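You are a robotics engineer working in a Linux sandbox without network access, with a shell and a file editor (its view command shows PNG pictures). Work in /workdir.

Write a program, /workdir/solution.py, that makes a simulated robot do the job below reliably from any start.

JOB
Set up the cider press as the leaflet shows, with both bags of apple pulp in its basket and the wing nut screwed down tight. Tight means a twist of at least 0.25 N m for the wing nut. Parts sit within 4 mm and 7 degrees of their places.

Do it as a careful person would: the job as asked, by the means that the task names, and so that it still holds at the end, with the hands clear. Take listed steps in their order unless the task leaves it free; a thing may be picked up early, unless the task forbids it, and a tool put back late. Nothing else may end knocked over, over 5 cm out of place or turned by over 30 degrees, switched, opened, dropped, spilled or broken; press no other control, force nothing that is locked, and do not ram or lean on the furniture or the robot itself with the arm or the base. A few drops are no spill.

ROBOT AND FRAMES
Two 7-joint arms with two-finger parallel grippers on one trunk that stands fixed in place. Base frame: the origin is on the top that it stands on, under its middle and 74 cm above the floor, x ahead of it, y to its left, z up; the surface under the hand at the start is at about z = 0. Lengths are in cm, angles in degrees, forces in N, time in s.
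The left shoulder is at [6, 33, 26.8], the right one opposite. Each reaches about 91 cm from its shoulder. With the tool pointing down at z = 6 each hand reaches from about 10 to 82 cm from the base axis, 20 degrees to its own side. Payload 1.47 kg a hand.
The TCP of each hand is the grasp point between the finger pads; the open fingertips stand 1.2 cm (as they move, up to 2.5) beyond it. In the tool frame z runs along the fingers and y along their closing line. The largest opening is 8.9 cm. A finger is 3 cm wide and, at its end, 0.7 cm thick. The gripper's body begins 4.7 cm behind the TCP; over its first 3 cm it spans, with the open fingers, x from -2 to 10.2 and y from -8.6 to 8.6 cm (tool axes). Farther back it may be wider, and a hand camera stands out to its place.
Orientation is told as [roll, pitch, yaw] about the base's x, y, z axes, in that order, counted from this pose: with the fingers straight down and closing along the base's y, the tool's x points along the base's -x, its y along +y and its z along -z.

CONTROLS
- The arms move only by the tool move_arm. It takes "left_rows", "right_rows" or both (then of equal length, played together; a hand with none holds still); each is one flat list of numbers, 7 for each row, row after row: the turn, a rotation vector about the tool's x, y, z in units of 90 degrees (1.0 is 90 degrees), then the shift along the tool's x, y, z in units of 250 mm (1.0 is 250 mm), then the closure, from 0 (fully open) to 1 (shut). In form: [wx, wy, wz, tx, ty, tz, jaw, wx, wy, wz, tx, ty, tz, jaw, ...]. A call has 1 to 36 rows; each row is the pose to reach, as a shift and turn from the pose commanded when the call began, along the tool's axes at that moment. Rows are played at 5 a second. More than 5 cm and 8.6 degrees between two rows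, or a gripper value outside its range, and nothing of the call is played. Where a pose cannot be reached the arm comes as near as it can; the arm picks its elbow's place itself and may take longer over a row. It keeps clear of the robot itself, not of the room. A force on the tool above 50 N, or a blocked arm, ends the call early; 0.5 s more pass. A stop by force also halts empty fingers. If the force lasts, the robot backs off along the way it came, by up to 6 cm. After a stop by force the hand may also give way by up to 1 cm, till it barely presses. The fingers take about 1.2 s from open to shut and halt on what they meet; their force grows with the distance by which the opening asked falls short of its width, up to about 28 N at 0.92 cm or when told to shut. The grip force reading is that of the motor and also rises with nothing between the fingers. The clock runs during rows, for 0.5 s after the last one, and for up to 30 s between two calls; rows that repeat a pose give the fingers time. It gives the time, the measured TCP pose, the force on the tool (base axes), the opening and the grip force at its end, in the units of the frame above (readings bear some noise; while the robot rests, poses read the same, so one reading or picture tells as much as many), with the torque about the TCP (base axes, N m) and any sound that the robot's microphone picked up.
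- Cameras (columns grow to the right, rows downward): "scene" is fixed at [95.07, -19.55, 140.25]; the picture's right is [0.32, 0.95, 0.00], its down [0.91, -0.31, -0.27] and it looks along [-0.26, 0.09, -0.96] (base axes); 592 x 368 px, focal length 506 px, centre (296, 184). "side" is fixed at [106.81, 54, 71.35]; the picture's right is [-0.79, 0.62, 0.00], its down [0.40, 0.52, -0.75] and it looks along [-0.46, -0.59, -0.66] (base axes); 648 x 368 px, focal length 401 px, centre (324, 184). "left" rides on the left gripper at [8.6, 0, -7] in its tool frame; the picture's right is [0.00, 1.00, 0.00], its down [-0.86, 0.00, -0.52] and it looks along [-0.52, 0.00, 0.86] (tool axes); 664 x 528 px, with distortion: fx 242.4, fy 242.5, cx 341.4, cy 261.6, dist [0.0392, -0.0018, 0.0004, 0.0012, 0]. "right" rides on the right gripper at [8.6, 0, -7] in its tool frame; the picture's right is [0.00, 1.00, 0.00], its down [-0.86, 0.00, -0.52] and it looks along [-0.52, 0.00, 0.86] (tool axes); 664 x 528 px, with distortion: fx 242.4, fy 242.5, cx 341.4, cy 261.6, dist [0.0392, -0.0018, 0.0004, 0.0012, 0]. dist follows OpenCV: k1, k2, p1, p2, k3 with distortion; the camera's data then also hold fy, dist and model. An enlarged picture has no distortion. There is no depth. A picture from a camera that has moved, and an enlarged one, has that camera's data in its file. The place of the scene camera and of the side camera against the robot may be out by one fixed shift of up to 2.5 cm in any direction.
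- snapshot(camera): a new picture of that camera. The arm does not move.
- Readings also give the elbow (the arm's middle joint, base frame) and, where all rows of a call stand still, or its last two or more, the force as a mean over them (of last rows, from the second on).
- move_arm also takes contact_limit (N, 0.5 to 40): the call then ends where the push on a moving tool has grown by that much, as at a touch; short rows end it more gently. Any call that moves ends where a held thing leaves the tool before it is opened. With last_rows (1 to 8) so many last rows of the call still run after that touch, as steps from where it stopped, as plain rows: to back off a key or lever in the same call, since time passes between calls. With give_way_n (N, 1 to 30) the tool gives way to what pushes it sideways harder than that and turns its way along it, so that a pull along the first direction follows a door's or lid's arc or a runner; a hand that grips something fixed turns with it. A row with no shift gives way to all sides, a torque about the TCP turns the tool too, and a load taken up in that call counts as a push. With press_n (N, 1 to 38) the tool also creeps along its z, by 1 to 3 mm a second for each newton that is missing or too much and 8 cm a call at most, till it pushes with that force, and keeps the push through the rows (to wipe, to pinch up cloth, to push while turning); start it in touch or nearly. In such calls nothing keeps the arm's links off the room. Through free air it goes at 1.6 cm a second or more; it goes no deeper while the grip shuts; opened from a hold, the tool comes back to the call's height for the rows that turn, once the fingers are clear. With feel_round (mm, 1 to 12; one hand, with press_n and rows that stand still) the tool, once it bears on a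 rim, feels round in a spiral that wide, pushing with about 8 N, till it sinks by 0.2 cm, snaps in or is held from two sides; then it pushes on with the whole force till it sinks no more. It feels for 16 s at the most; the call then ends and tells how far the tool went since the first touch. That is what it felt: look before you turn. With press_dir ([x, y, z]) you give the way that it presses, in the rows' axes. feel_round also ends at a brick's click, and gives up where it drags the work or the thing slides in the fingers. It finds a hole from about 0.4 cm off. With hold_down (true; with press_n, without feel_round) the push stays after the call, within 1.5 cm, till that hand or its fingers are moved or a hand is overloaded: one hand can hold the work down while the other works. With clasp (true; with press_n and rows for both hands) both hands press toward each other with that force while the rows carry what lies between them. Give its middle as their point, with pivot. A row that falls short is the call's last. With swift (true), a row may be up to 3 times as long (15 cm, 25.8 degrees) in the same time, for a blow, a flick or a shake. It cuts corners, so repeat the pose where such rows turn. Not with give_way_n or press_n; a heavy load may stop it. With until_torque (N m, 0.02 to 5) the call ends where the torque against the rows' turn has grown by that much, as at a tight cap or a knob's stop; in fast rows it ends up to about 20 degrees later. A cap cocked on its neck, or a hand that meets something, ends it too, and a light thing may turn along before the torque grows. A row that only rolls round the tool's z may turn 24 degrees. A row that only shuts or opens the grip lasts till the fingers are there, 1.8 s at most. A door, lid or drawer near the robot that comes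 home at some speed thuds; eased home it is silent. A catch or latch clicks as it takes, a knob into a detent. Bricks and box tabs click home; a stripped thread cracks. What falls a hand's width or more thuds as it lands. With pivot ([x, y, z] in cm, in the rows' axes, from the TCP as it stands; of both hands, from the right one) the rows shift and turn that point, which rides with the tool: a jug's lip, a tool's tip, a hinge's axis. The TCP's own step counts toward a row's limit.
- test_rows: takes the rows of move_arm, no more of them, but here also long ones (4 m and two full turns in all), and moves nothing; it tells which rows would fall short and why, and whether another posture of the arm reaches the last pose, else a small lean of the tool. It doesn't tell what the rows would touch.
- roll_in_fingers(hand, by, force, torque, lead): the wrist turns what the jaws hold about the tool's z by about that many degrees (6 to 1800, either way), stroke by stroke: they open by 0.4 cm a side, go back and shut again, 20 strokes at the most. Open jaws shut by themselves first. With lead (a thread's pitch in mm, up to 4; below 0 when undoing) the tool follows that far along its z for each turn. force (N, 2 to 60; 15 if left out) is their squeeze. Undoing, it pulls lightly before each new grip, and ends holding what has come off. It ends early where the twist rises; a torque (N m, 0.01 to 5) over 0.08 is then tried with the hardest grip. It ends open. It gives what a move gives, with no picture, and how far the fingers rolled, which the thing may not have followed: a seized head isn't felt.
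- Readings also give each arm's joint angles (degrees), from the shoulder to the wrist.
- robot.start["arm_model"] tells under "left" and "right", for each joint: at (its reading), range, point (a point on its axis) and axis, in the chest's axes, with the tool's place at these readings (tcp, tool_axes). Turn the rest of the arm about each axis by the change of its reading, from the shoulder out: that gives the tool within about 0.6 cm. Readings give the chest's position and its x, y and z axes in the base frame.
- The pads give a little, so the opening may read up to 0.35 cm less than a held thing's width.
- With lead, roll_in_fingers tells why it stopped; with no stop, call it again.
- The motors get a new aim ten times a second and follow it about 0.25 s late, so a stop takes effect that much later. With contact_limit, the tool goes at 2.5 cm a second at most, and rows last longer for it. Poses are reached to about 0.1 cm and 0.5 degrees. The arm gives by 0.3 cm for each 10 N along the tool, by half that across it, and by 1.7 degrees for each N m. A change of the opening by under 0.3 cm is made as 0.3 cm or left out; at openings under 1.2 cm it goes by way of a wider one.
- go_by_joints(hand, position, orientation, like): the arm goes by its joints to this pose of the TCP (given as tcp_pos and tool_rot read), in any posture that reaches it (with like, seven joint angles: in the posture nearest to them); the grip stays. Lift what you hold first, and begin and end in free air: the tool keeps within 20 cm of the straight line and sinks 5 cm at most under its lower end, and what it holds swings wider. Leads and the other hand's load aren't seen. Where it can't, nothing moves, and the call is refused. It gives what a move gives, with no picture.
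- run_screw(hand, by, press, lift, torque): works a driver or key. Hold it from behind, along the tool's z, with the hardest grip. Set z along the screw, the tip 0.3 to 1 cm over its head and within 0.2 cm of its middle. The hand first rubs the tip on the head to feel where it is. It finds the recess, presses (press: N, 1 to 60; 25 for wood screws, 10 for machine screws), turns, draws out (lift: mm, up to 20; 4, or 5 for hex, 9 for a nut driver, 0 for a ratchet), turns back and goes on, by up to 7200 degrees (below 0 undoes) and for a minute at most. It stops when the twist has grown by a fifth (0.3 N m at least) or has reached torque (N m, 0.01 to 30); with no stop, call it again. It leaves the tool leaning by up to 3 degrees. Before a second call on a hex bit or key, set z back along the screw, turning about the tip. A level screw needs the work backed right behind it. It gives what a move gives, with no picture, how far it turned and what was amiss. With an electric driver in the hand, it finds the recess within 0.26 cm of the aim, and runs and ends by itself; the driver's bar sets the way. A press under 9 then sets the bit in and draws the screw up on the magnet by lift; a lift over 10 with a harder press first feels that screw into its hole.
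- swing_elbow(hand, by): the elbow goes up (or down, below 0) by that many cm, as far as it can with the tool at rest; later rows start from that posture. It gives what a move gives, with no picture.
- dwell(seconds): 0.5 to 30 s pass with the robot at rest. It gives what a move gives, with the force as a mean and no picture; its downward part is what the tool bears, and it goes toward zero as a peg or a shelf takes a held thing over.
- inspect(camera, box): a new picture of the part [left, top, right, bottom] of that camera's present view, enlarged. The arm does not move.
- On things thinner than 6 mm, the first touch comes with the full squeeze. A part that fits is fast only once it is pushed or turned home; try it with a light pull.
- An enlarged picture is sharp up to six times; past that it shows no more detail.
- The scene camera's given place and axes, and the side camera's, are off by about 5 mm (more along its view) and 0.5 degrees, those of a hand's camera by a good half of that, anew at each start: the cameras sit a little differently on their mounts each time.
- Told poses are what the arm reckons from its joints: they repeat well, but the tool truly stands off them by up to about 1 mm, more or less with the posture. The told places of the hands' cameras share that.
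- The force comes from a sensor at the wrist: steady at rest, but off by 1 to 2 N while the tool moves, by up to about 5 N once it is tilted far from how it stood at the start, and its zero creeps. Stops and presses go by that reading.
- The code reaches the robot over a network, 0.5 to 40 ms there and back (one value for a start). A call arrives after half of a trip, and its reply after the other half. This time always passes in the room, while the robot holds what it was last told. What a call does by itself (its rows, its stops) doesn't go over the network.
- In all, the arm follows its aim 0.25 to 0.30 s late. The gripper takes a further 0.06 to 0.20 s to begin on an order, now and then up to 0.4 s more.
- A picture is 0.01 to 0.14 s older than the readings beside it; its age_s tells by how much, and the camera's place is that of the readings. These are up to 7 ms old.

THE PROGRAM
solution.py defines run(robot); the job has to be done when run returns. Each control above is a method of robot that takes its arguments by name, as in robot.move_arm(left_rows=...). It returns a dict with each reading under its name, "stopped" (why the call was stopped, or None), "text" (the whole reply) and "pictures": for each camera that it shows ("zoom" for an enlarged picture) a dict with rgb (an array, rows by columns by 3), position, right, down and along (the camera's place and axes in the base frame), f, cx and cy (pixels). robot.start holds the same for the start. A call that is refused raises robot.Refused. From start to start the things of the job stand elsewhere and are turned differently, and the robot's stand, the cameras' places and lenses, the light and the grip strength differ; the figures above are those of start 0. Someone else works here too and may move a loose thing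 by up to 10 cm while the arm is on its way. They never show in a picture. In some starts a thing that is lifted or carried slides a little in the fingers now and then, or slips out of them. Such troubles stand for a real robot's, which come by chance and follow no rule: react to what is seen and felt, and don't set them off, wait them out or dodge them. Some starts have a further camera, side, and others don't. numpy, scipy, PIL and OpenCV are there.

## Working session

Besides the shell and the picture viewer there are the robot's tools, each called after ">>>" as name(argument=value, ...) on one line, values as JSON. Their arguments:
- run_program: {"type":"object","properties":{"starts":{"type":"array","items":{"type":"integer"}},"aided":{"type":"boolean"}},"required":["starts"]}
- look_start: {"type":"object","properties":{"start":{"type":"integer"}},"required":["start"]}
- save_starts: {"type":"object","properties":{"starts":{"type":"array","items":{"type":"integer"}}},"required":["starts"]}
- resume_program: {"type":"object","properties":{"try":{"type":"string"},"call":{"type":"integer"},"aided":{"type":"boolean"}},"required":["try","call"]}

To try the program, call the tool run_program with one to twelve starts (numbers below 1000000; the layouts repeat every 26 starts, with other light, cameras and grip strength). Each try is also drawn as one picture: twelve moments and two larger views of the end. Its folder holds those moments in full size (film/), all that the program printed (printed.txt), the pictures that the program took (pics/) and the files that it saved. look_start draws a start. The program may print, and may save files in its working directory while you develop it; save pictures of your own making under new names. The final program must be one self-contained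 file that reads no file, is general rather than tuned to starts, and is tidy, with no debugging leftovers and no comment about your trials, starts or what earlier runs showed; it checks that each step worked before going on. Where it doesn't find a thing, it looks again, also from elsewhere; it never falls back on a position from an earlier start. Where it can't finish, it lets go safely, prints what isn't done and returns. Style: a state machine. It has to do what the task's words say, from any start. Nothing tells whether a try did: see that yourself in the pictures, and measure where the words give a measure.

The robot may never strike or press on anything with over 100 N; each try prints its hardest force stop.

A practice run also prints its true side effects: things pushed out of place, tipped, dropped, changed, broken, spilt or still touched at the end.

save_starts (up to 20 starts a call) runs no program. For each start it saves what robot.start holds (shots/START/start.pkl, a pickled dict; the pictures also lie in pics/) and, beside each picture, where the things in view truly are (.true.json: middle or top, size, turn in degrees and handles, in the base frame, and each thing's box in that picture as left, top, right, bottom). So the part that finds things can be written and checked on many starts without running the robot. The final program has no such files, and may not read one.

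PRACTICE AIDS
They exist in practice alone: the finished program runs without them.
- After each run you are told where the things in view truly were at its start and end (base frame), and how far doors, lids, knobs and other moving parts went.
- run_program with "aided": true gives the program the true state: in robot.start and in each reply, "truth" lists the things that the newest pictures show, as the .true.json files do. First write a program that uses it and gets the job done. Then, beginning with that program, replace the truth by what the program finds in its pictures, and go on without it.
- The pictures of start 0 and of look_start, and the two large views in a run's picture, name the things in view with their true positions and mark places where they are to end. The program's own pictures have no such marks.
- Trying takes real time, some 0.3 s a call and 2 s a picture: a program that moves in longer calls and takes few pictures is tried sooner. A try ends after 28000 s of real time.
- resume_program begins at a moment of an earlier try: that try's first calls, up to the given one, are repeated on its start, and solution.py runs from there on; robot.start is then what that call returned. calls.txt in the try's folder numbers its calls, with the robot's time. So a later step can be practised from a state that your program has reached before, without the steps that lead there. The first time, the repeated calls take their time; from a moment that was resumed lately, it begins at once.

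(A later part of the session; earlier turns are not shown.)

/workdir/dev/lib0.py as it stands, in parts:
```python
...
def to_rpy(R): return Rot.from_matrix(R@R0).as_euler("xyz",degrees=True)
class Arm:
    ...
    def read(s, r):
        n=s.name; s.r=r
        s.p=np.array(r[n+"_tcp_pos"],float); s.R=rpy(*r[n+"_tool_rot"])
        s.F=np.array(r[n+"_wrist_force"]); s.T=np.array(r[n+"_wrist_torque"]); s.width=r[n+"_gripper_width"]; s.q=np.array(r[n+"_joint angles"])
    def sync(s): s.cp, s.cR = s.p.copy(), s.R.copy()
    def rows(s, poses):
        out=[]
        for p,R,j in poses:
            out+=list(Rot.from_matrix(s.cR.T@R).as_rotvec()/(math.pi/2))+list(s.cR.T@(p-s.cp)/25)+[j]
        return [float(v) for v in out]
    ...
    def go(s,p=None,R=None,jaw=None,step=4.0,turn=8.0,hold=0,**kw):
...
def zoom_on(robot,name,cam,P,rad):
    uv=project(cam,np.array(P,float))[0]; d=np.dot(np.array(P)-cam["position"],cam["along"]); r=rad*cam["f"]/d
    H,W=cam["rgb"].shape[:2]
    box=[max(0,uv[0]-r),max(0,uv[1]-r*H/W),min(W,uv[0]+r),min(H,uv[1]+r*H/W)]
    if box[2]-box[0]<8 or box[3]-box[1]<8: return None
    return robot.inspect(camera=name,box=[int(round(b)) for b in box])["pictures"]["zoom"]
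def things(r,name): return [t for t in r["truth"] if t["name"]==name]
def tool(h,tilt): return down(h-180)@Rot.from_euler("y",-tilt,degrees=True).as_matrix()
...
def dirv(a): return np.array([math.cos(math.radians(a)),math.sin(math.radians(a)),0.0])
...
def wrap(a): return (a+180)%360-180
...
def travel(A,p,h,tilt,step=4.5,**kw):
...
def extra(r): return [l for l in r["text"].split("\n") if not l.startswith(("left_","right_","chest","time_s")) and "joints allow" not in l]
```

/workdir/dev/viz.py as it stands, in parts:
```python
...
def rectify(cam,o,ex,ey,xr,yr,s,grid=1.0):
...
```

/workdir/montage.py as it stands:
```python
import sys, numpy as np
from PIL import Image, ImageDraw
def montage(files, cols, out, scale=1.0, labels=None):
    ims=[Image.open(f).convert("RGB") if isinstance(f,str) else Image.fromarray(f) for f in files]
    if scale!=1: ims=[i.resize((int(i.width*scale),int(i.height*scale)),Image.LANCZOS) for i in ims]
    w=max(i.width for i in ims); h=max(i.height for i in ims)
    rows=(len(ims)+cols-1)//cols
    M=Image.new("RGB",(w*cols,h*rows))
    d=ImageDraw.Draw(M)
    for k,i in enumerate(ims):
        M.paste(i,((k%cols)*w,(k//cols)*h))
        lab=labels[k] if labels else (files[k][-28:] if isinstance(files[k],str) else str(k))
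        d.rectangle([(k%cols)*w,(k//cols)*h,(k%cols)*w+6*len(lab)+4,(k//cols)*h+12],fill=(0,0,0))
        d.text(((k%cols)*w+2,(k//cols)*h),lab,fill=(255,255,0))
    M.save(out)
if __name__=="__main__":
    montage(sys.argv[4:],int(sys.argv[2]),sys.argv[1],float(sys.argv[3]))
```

View /workdir/v/a.png

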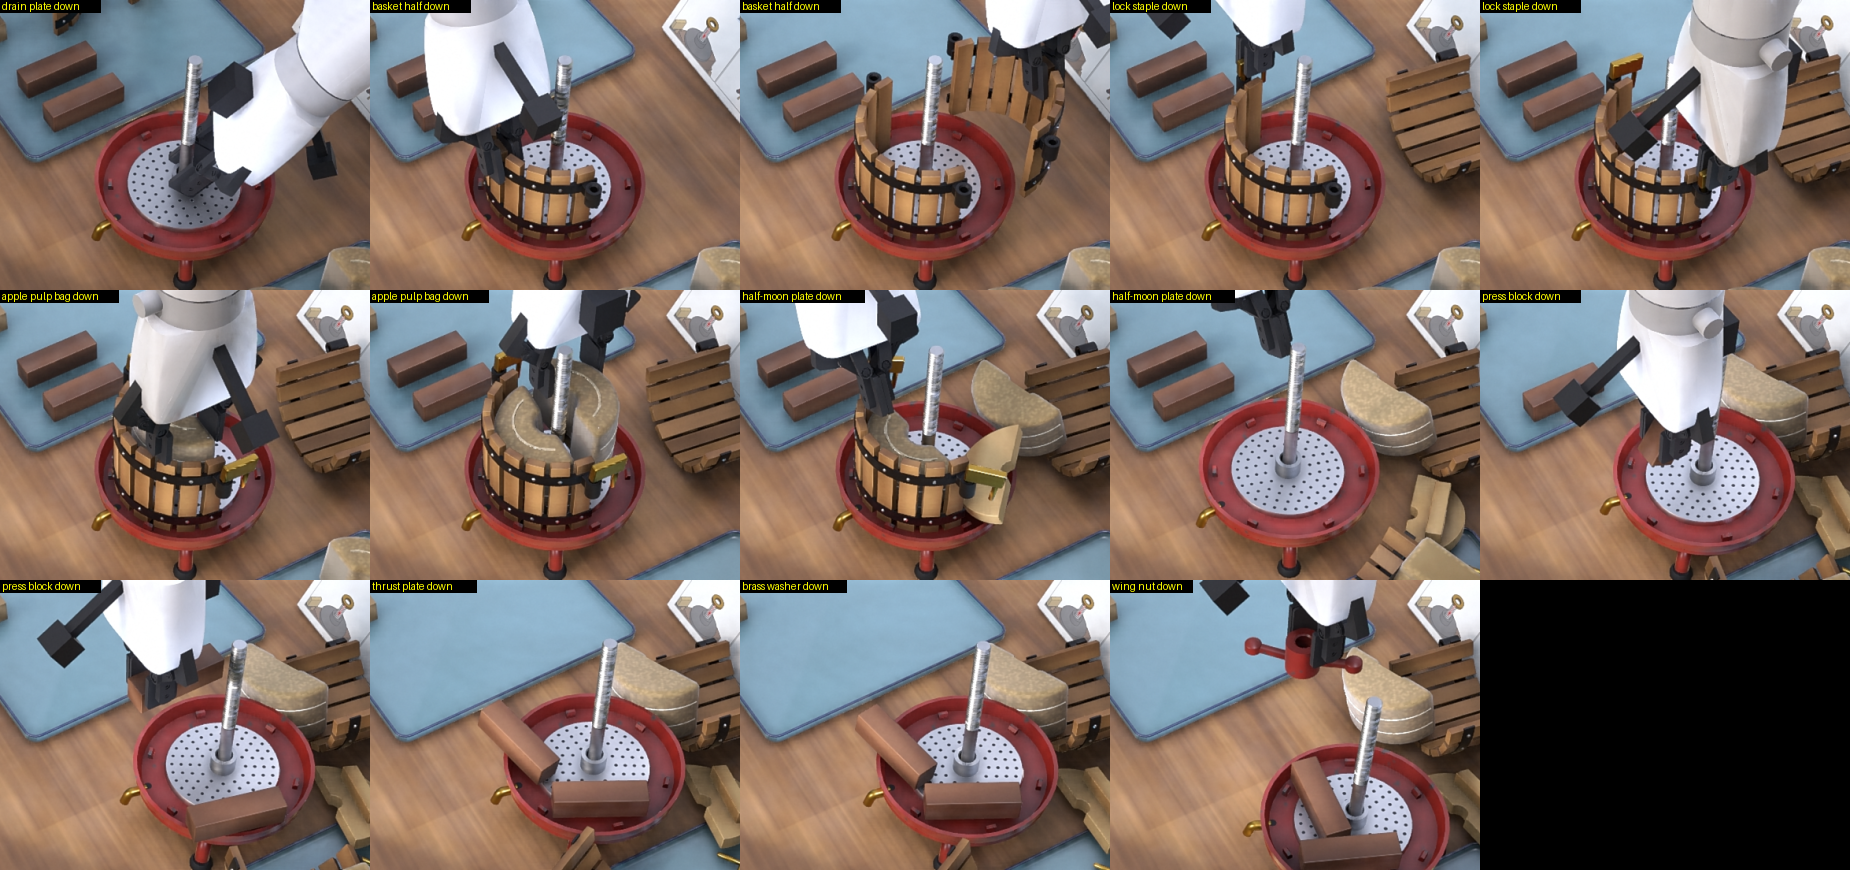

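```bash
cd /workdir
cat > dev/kin.py <<'EOF'
def spin(axis, angle):
    """Rotation matrices about one unit axis, for an array of angles in radians."""
    k = np.array([[0, -axis[2], axis[1]], [axis[2], 0, -axis[0]], [-axis[1], axis[0], 0]])
    return np.eye(3) + np.sin(angle)[:, None, None] * k + (1 - np.cos(angle))[:, None, None] * (k @ k)


class Chain:
    """Kinematics of one arm, for many postures at once."""

    def __init__(self, start, side):
        model, chest = start["arm_model"][side], np.array(start["chest axes"], float)
        self.at = np.array(model["at"], float)
        self.range = np.array(model["range"], float)
        self.points = np.array(model["point"]) @ chest + start["chest position"]
        self.axes = np.array(model["axis"]) @ chest
        self.axes /= np.linalg.norm(self.axes, axis=1, keepdims=True)
        self.tcp = np.array(model["tcp"]) @ chest + start["chest position"]
        self.tool = (np.array(model["tool_axes"]) @ chest).T
        self.shoulder = self.points[0]
        self.sense = np.sign(self.axes[0, 2])

    def forward(self, q):
        turn, shift = np.tile(np.eye(3), (len(q), 1, 1)), np.zeros((len(q), 3))
        points, axes = [], []
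        for j in range(7):
            points.append(turn @ self.points[j] + shift)
            axes.append(turn @ self.axes[j])
            turn = turn @ spin(self.axes[j], np.radians(q[:, j] - self.at[j]))
            shift = points[-1] - turn @ self.points[j]
        return turn @ self.tcp + shift, turn @ self.tool, np.stack(points, 1), np.stack(axes, 1)

    def solve(self, poses):
        """Elbow-up joint angles for tool poses, with each one's remaining error in cm."""
        pos, rot = poses[:, :3, 3], poses[:, :3, :3]
        out = pos - 24 * rot[:, :, 2] - self.shoulder
        bearing = np.degrees(np.arctan2(out[:, 1], out[:, 0]))
        facing = np.degrees(np.arctan2(rot[:, 1, 1], rot[:, 0, 1])) + 90
        q = np.tile([0.0, 10, 0, 110, 0, 70, 0], (len(pos), 1))
        q[:, 0], q[:, 6] = self.sense * bearing, -self.sense * wrap(facing - bearing)
        free = [0, 1, 3, 4, 5, 6]
        for _ in range(18):
            p, r, points, axes = self.forward(q)
            error = np.c_[pos - p, 10 * np.cross(r, rot, axis=1).sum(2)]
            jac = np.concatenate([np.cross(axes, p[:, None] - points), 20 * axes], 2)[:, free]
            step = np.linalg.solve(jac @ jac.transpose(0, 2, 1) + 2 * np.eye(6), jac @ error[..., None])[..., 0]
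            q[:, free] += np.degrees(step * np.minimum(1, 0.5 / (np.abs(step).max(1, keepdims=True) + 1e-9)))
            q[:, 3] = np.maximum(q[:, 3], 22)
        q[:, 6] = wrap(q[:, 6])
        return q, np.linalg.norm(error, axis=1)
EOF
python3 - <<'EOF'
import sys,pickle,time; sys.path.insert(0,"dev")
from lib0 import *
exec(open("dev/kin.py").read())
s=pickle.load(open("shots/10/start.pkl","rb"))
for side,tests in (("left",[([72.01,29.06,14.07],180,0),([52,-7.95,28],230,0),([14.9,19.1,3],-60,0),([14.9,19.1,25],-60,0),([14.9,19.1,4],30,-30),([14.9,19.1,4],210,-30)]),("right",[([53.07,2.28,7.98],150,37.3),([60.16,1.36,15.45],92,-22.3),([83.8,-24.4,6],38,0),([83.8,-24.4,6],38,-25),([83.8,-24.4,22],38,-35),([89.9,-15,5],57,-45),([89.9,-15,5],57,-60),([89.9,-15,9],57,-70),([54,17,28],0,0),([54,17,28],46,-20),([14.9,19.1,25],60,0)])):
    c=Chain(s,side); P=np.tile(np.eye(4),(len(tests),1,1))
    for i,(p,h,t) in enumerate(tests): P[i,:3,:3]=tool(h,t); P[i,:3,3]=p
    q,e=c.solve(P); pts=c.forward(q)[2]
    for i in range(len(tests)): print(side,tests[i],q[i].round(0),e[i].round(2),"elbow",pts[i,3].round(0),"wrist",pts[i,4].round(0))
t=time.time(); c.solve(np.tile(P,(100,1,1))); print(time.time()-t)
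EOF
cat > dev/e7.py <<'EOF'
def pose(p,R):
    T=np.eye(4); T[:3,:3]=R; T[:3,3]=p; return T
def run(robot):
    A=Arm(robot,"right"); c=Chain(robot.start,"right")
    def joints(p,h,t):
        R=tool(h,t); q,e=c.solve(pose(p,R)[None]); t0=A.r["time_s"]; w=time.time()
        r=robot.go_by_joints(hand="right",position=[float(v) for v in p],orientation=[float(v) for v in to_rpy(R)],like=[float(v) for v in q[0]])
        A.read(r); A.sync(); print("joints",p,h,t,"dt %.1f real %.1f"%(r["time_s"]-t0,time.time()-w),"err",(A.p-p).round(2),"q",A.q.round(0),"mine",q[0].round(0),extra(r))
    def cart(p,h,t):
        A.sync(); q,e=c.solve(pose(p,tool(h,t))[None]); t0=A.r["time_s"]; w=time.time(); travel(A,p,h,t); print("cart",p,h,t,"dt %.1f real %.1f"%(A.r["time_s"]-t0,time.time()-w),"err",(A.p-p).round(2),"q",A.q.round(0),"mine",q[0].round(0))
    joints([45,-25,36],10,0)
    cart([65,-35,30],90,-20); cart([35,-40,30],-90,-20); cart([55,5,32],100,30); cart([40,-20,30],-120,0); cart([62,-30,20],0,0)
    tgt=np.array([62,-30,20.0])
    for d in ([0,0,0],[0.05,0,0],[0.15,0,0],[0.15,0.1,0],[0,0.1,0],[0,0,-1],[0,0,-2],[0.3,0,-2],[0,0,-2]):
        A.sync(); A.go(tgt+d,tool(0,0)); print(d,(A.p-tgt-d).round(2),to_rpy(A.R).round(1))
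    cart([50,-20,36],0,0)
    P=np.array([0,0,40,0,0,0,0.0]); 
    print(robot.test_rows(right_rows=A.rows([(np.array([80,-20,36.]),A.R,0),(np.array([50,-20,36.]),tool(200,0),0)]))["text"])
    # leaflet, last panels
    lf=things(robot.start,"press leaflet")[0]; cc=np.array(lf["centre"]); ex=dirv(lf["yaw"]); n=dirv(lf["yaw"]-90); up=-n*19.3+26.5*Z; up/=np.linalg.norm(up)
    L=Arm(robot,"left"); cl=Chain(robot.start,"left"); log=[]
    for i,j in ((15,-10.5),(5,-1.5)):
        P=cc+ex*i+up*j; R=tool(10,-20); p=P+n*20+Z*16-R@np.array([8.6,0,-7]); q,e=cl.solve(pose(p,R)[None])
        r=robot.go_by_joints(hand="left",position=[float(v) for v in p+12*Z],orientation=[float(v) for v in to_rpy(R)],like=[float(v) for v in q[0]]); L.read(r); L.sync(); L.go(p+[0,0,4])
        cam=robot.snapshot(camera="left")["pictures"]["left"]; log.append(("leaf",zoom_on(robot,"left",cam,P,7),P,ex,up)); L.go(p+14*Z)
    pickle.dump(log,open("views.pkl","wb"))
EOF
cat dev/lib0.py dev/kin.py dev/e7.py > solution.py
```

```text
left ([72.01, 29.06, 14.07], 180, 0) [   3.   43.    0.   69.    0.   68. -177.] 0.0 elbow [30. 32. 45.] wrist [64. 30. 39.]
left ([52, -7.95, 28], 230, 0) [ 42.  29.   0.  69.   0.  82. -88.] 0.0 elbow [20. 20. 50.] wrist [46. -3. 53.]
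left ([14.9, 19.1, 3], -60, 0) [ 57. -46.   0. 190.  -0.  36.  -3.] 0.0 elbow [-3. 48. 51.] wrist [11. 25. 28.]
left ([14.9, 19.1, 25], -60, 0) [ 57. -69.   0. 159.  -0.  89.  -3.] 0.0 elbow [-8. 54. 42.] wrist [11. 25. 50.]
left ([14.9, 19.1, 4], 30, -30) [ 87. -28.   0. 180. -36.  49. 146.] 0.0 elbow [ 5. 42. 55.] wrist [ 7. 19. 29.]
left ([14.9, 19.1, 4], 210, -30) [  29.  -26.    0.  178.   34.   49. -149.] 0.0 elbow [-1. 37. 55.] wrist [19. 26. 29.]
right ([53.07, 2.28, 7.98], 150, 37.3) [ 47.  31.   0. 106. -53.  48. -64.] 0.0 elbow [ 19. -19.  49.] wrist [39.  3. 30.]
right ([60.16, 1.36, 15.45], 92, -22.3) [ 27.  31.   0.  91.  26.  51. -81.] 0.0 elbow [ 23. -24.  49.] wrist [53. -9. 38.]
right ([83.8, -24.4, 6], 38, 0) [  6.  91.   0.  22.   0.  84. -32.] 4.05 elbow [ 35. -30.  21.] wrist [ 69. -26.  15.]
right ([83.8, -24.4, 6], 38, -25) [  3.  64.   0.  54.  20.  43. -47.] 0.0 elbow [ 35. -31.  35.] wrist [ 68. -29.  26.]
right ([83.8, -24.4, 22], 38, -35) [  2.  47.   0.  61.  28.  46. -51.] 0.0 elbow [ 31. -32.  43.] wrist [ 66. -31.  39.]
right ([89.9, -15, 5], 57, -45) [  6.  90.   0.  22.  44.  49. -72.] 8.25 elbow [ 35. -30.  21.] wrist [ 70. -27.  16.]
right ([89.9, -15, 5], 57, -60) [  4.  94.   0.  22.  65.  48. -87.] 10.34 elbow [ 35. -31.  19.] wrist [ 69. -29.  11.]
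right ([89.9, -15, 9], 57, -70) [  3.  91.   0.  22.  78.  50. -96.] 6.47 elbow [ 35. -32.  21.] wrist [ 70. -30.  15.]
right ([54, 17, 28], 0, 0) [46. 56.  0. 25.  0. 96. 46.] 1.37 elbow [ 25. -13.  39.] wrist [47. 10. 52.]
right ([54, 17, 28], 46, -20) [46. 29.  0. 76. -0. 55.  0.] 0.0 elbow [ 19. -20.  50.] wrist [43.  6. 49.]
right ([14.9, 19.1, 25], 60, 0) [ 80.  10.   0. 100.   0.  69.  20.] 0.0 elbow [  8. -23.  55.] wrist [14. 12. 50.]
0.058292388916015625
```

>>> run_program(starts=[10], aided=true)

```text
start 10: the program ran to its end; ended at 45 s after 27 calls; force stops 0; side effects: none; picture: runs/010_start10/film.png
truly, at the start (base frame, cm): press pan middle [54.5, 1.7, 11.1], turned 92.0 degrees; drain plate middle [40.7, -19.7, 1.6], turned 93.0 degrees; basket half middle [40.6, -35.4, 5.4], turned 93.0 degrees; lock staple middle [62.0, -38.0, 2.7], turned 93.0 degrees; apple pulp bag middle [44.6, 22.0, 3.9], turned 90.0 degrees; half-moon plate middle [44.1, 38.0, 1.8], turned 90.0 degrees; press block middle [56.9, -21.8, 1.7], turned 93.0 degrees; basket half middle [51.1, -34.8, 5.4], turned 93.0 degrees; lock staple middle [61.6, -31.0, 2.7], turned 93.0 degrees; apple pulp bag middle [54.1, 22.0, 3.9], turned 90.0 degrees; half-moon plate middle [53.1, 38.0, 1.8], turned 90.0 degrees; press block middle [56.5, -15.8, 1.7], turned 93.0 degrees; thrust plate middle [64.8, 20.5, 1.4], turned 90.0 degrees; brass washer middle [64.8, 29.5, 1.4], turned 90.0 degrees; wing nut middle [64.5, 39.5, 2.0], turned 90.0 degrees; press leaflet middle [19.9, 5.7, 13.3], turned 87.0 degrees
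truly, at the end (base frame, cm): press pan middle [54.5, 1.7, 11.1], turned 92.0 degrees; drain plate middle [40.7, -19.7, 1.6], turned 93.0 degrees; basket half middle [40.6, -35.4, 5.4], turned 93.0 degrees; lock staple middle [62.0, -38.0, 2.7], turned 93.0 degrees; apple pulp bag middle [44.6, 22.0, 3.9], turned 90.0 degrees; half-moon plate middle [44.1, 38.0, 1.8], turned 90.0 degrees; press block middle [56.9, -21.8, 1.7], turned 93.0 degrees; basket half middle [51.1, -34.8, 5.4], turned 93.0 degrees; lock staple middle [61.6, -31.0, 2.7], turned 93.0 degrees; apple pulp bag middle [54.1, 22.0, 3.9], turned 90.0 degrees; half-moon plate middle [53.1, 38.0, 1.8], turned 90.0 degrees; press block middle [56.5, -15.8, 1.7], turned 93.0 degrees; thrust plate middle [64.8, 20.5, 1.4], turned 90.0 degrees; brass washer middle [64.8, 29.5, 1.4], turned 90.0 degrees; wing nut middle [64.5, 39.5, 2.0], turned 90.0 degrees; press leaflet middle [19.9, 5.7, 13.3], turned 87.0 degrees
. -15.   0. 111.  -0.  84.   2.] []
cart [65, -35, 30] 90 -20 dt 2.8 real 1.8 err [-0.01 -0.09  0.02] q [  -1.   26.  -13.   72.   25.   87. -105.] mine [ -10.   25.    0.   73.   20.   86. -102.]
cart [35, -40, 30] -90 -20 dt 5.4 real 3.9 err [-0.08  0.18 -0.23] q [-28. -42.  22. 141.  -5.  75.  81.] mine [  2. -37.   0. 140. -20.  79.  96.]
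SHORT time_s: 16.8
left_tcp_pos: [36.64, 13.9, 36.65]
left_tool_rot: [0.0, 0.0, 0.1]
left_wrist_force: [0.0, 0.1, 0.1]
left_wrist_torque: [-0.01, 0.01, -0.01]
left_gripper_width: 8.88
left_grip_force: 0.0
left_joint angles: [60.7, -24.3, -22.0, 115.8, -8.9, 87.0, -139.0]
left_elbow: [4.0, 40.59, 55.5]
right_tcp_pos: [52.62, -0.27, 31.58]
right_tool_rot: [0.0, -24.4, -102.4]
right_wrist_force: [0.1, 0.0, 0.1]
right_wrist_torque: [0.01, 0.0, -0.02]
right_gripper_width: 8.88
right_grip_force: 0.1
right_joint angles: [37.8, 54.1, 22.2, 21.3, -34.1, 126.0, -38.5]
right_elbow: [25.81, -15.09, 40.1]
right hand out of reach, approached as far as the arm can: row 23 (row 23: the arm is stretched; short by 1.9 cm and 7.0 degrees)
right joints allow a turn about the tool's z of: [220.0, -140.0]
chest position: [0.01, -0.01, 26.81]
chest axes: [[1.0, 0.0001, 0.0], [-0.0001, 1.0, 0.0], [0.0, 0.0, 1.0]]
cart [55, 5, 32] 100 30 dt 5.1 real 4.3 err [-2.38 -5.27 -0.42] q [ 38.  54.  22.  21. -34. 126. -38.] mine [ 49.  54.   0.  24. -27. 115. -61.]
cart [40, -20, 30] -120 0 dt 5.6 real 5.0 err [ 0.01 -0.1   0.07] q [ -2. -24.  18. 127.   8.  76. 134.] mine [ 21. -22.   0. 127.  -0.  75. 141.]
cart [62, -30, 20] 0 0 dt 3.8 real 3.6 err [0.11 0.12 0.06] q [-5. 19.  9. 97. -3. 64.  5.] mine [ 3. 19.  0. 98.  0. 64.  3.]
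[0, 0, 0] [ 0.02  0.03 -0.02] [ 0.000e+00 -1.000e-01 -1.799e+02]
[0.05, 0, 0] [-0.03  0.   -0.07] [  0.    0.6 179.6]
[0.15, 0, 0] [-0.01 -0.01  0.07] [ 0.000e+00 -1.000e-01 -1.799e+02]
[0.15, 0.1, 0] [-0.02 -0.02 -0.02] [ 0.000e+00 -1.000e-01 -1.799e+02]
[0, 0.1, 0] [0.   0.02 0.06] [ 0.000e+00 -1.000e-01 -1.799e+02]
[0, 0, -1] [ 0.06 -0.05 -0.12] [ 0.000e+00 -1.000e-01 -1.799e+02]
[0, 0, -2] [0.   0.06 0.07] [  0.    0.  179.6]
[0.3, 0, -2] [-0.04  0.04  0.02] [   0.     0.  -179.9]
[0, 0, -2] [ 0.05 -0.06  0.01] [   0.     0.  -179.9]
cart [50, -20, 36] 0 0 dt 1.7 real 1.9 err [-0.19 -0.01 -0.1 ] q [  1.  -4.  14. 100.   1.  84.  16.] mine [17. -4.  0. 99.  0. 84. 16.]
right hand would fall short: row 1, 2 (row 1: the arm is stretched; short by 12.2 cm and 0.0 degrees; another posture of the arm reaches the last pose)
```

```bash
cd /workdir; d=$(ls -d runs/* | tail -1); head -12 $d/printed.txt | cut -c1-220;  python3 - <<EOF
import sys; sys.path.insert(0,"dev")
from viz import *
log=pickle.load(open("$d/views.pkl","rb"))
montage([rectify(c,P,ex,-up,(-6,6),(-5.5,5.5),70,0) for t,c,P,ex,up in log],2,"v/a.png")
EOF
```

```text
joints [45, -25, 36] 10 0 dt 3.5 real 2.3 err [0.04 0.04 0.07] q [ 13. -15.  -1. 111.  -0.  84.   2.] mine [ 12. -15.   0. 111.  -0.  84.   2.] []
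cart [65, -35, 30] 90 -20 dt 2.8 real 1.8 err [-0.01 -0.09  0.02] q [  -1.   26.  -13.   72.   25.   87. -105.] mine [ -10.   25.    0.   73.   20.   86. -102.]
cart [35, -40, 30] -90 -20 dt 5.4 real 3.9 err [-0.08  0.18 -0.23] q [-28. -42.  22. 141.  -5.  75.  81.] mine [  2. -37.   0. 140. -20.  79.  96.]
SHORT time_s: 16.8
left_tcp_pos: [36.64, 13.9, 36.65]
left_tool_rot: [0.0, 0.0, 0.1]
left_wrist_force: [0.0, 0.1, 0.1]
left_wrist_torque: [-0.01, 0.01, -0.01]
left_gripper_width: 8.88
left_grip_force: 0.0
left_joint angles: [60.7, -24.3, -22.0, 115.8, -8.9, 87.0, -139.0]
left_elbow: [4.0, 40.59, 55.5]
```

View /workdir/v/a.png

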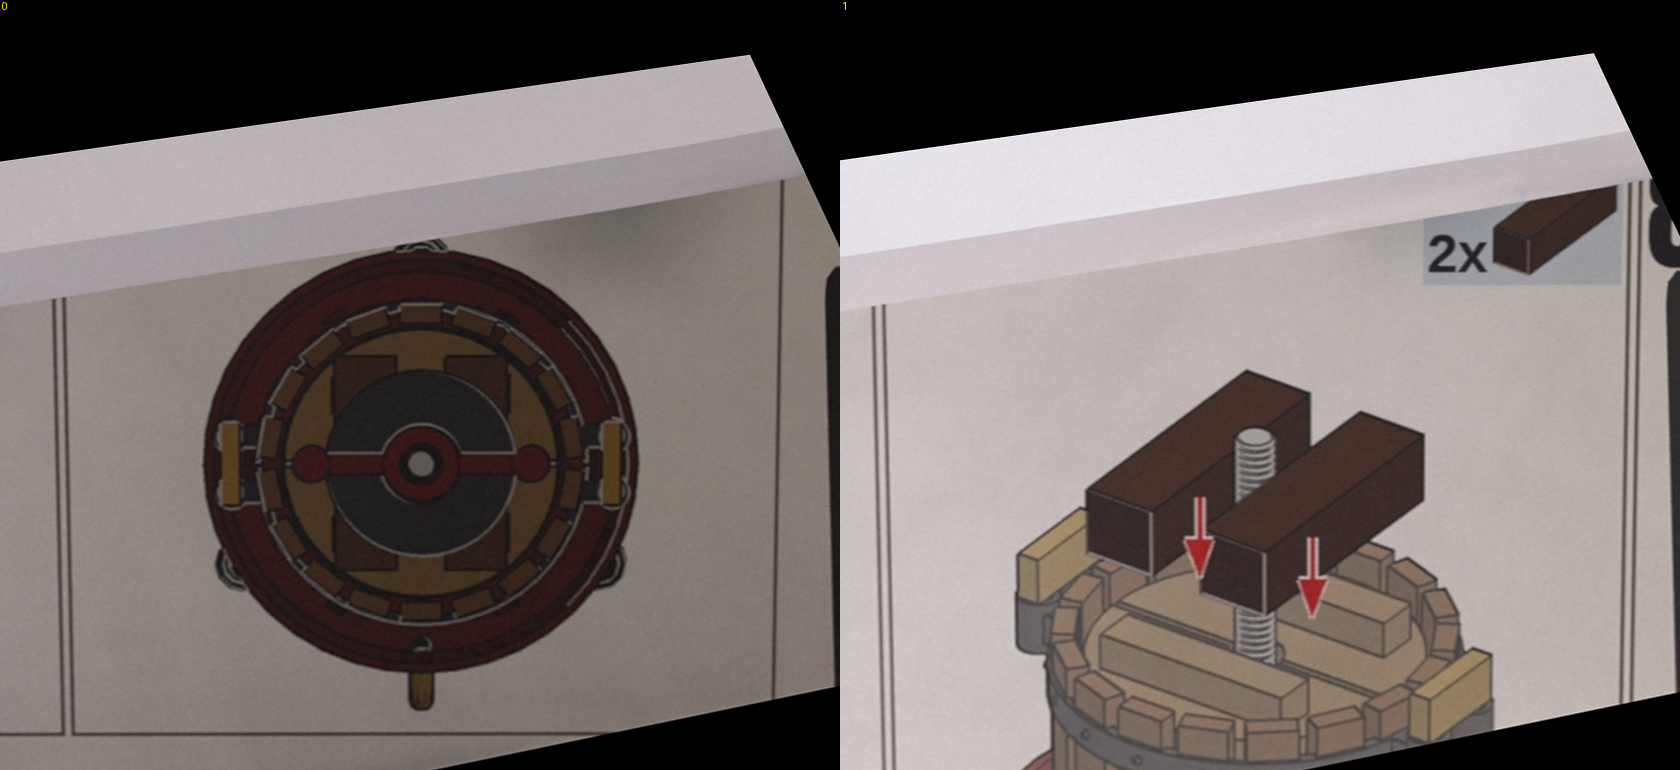

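```bash
cd /workdir && ls -la . dev runs v | head -150
```

```text
.:
total 52
drwxr-xr-x  8 agent agent 4096 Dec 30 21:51 .
drwxr-xr-x 22 root  root  4096 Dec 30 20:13 ..
drwxr-xr-x  2 agent agent 4096 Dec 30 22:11 dev
-rw-r--r--  1 agent agent  916 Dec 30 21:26 montage.py
drwxr-xr-x  2 agent agent 4096 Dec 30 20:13 pics
drwxr-xr-x 11 agent agent 4096 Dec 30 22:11 runs
drwxr-xr-x 15 agent agent 4096 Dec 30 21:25 shots
-rw-r--r--  1 agent agent 9436 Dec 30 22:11 solution.py
drwxr-xr-x  3 agent agent 4096 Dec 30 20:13 start0
drwxr-xr-x  2 agent agent 4096 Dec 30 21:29 v

dev:
total 50980
drwxr-xr-x 2 agent agent     4096 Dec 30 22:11 .
drwxr-xr-x 8 agent agent     4096 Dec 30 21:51 ..
-rw-r--r-- 1 agent agent      688 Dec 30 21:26 e1.py
-rw-r--r-- 1 agent agent     1685 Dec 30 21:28 e2.py
-rw-r--r-- 1 agent agent      968 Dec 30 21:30 e3.py
-rw-r--r-- 1 agent agent     2772 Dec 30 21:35 e4.py
-rw-r--r-- 1 agent agent      975 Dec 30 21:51 e5.py
-rw-r--r-- 1 agent agent     3806 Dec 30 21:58 e6.py
-rw-r--r-- 1 agent agent     2160 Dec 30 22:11 e7.py
-rw-r--r-- 1 agent agent 16774404 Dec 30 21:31 gripper.pkl
-rw-r--r-- 1 agent agent     2663 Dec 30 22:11 kin.py
-rw-r--r-- 1 agent agent     4613 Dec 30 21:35 lib0.py
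-rw-r--r-- 1 agent agent      431 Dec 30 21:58 sheet.py
-rw-r--r-- 1 agent agent 35366704 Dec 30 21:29 views10.pkl
-rw-r--r-- 1 agent agent     1236 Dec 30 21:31 viz.py

runs:
total 44
drwxr-xr-x 11 agent agent 4096 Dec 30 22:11 .
drwxr-xr-x  8 agent agent 4096 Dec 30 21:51 ..
drwxr-xr-x  4 agent agent 4096 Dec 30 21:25 002_start0
drwxr-xr-x  4 agent agent 4096 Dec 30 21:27 003_start1
drwxr-xr-x  4 agent agent 4096 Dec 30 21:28 004_start10
drwxr-xr-x  4 agent agent 4096 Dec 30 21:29 005_start10
drwxr-xr-x  4 agent agent 4096 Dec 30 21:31 006_start10
drwxr-xr-x  4 agent agent 4096 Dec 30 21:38 007_start10
drwxr-xr-x  4 agent agent 4096 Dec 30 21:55 008_start10
drwxr-xr-x  4 agent agent 4096 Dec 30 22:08 009_start10
drwxr-xr-x  4 agent agent 4096 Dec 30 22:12 010_start10

v:
total 12572
drwxr-xr-x 2 agent agent    4096 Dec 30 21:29 .
drwxr-xr-x 8 agent agent    4096 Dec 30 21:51 ..
-rw-r--r-- 1 agent agent 1172718 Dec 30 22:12 a.png
-rw-r--r-- 1 agent agent 2384871 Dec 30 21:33 b.png
-rw-r--r-- 1 agent agent  947795 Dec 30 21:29 c.png
-rw-r--r-- 1 agent agent 1828668 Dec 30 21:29 d.png
-rw-r--r-- 1 agent agent 3942968 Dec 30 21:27 m.png
-rw-r--r-- 1 agent agent 2574578 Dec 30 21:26 m2.png
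```

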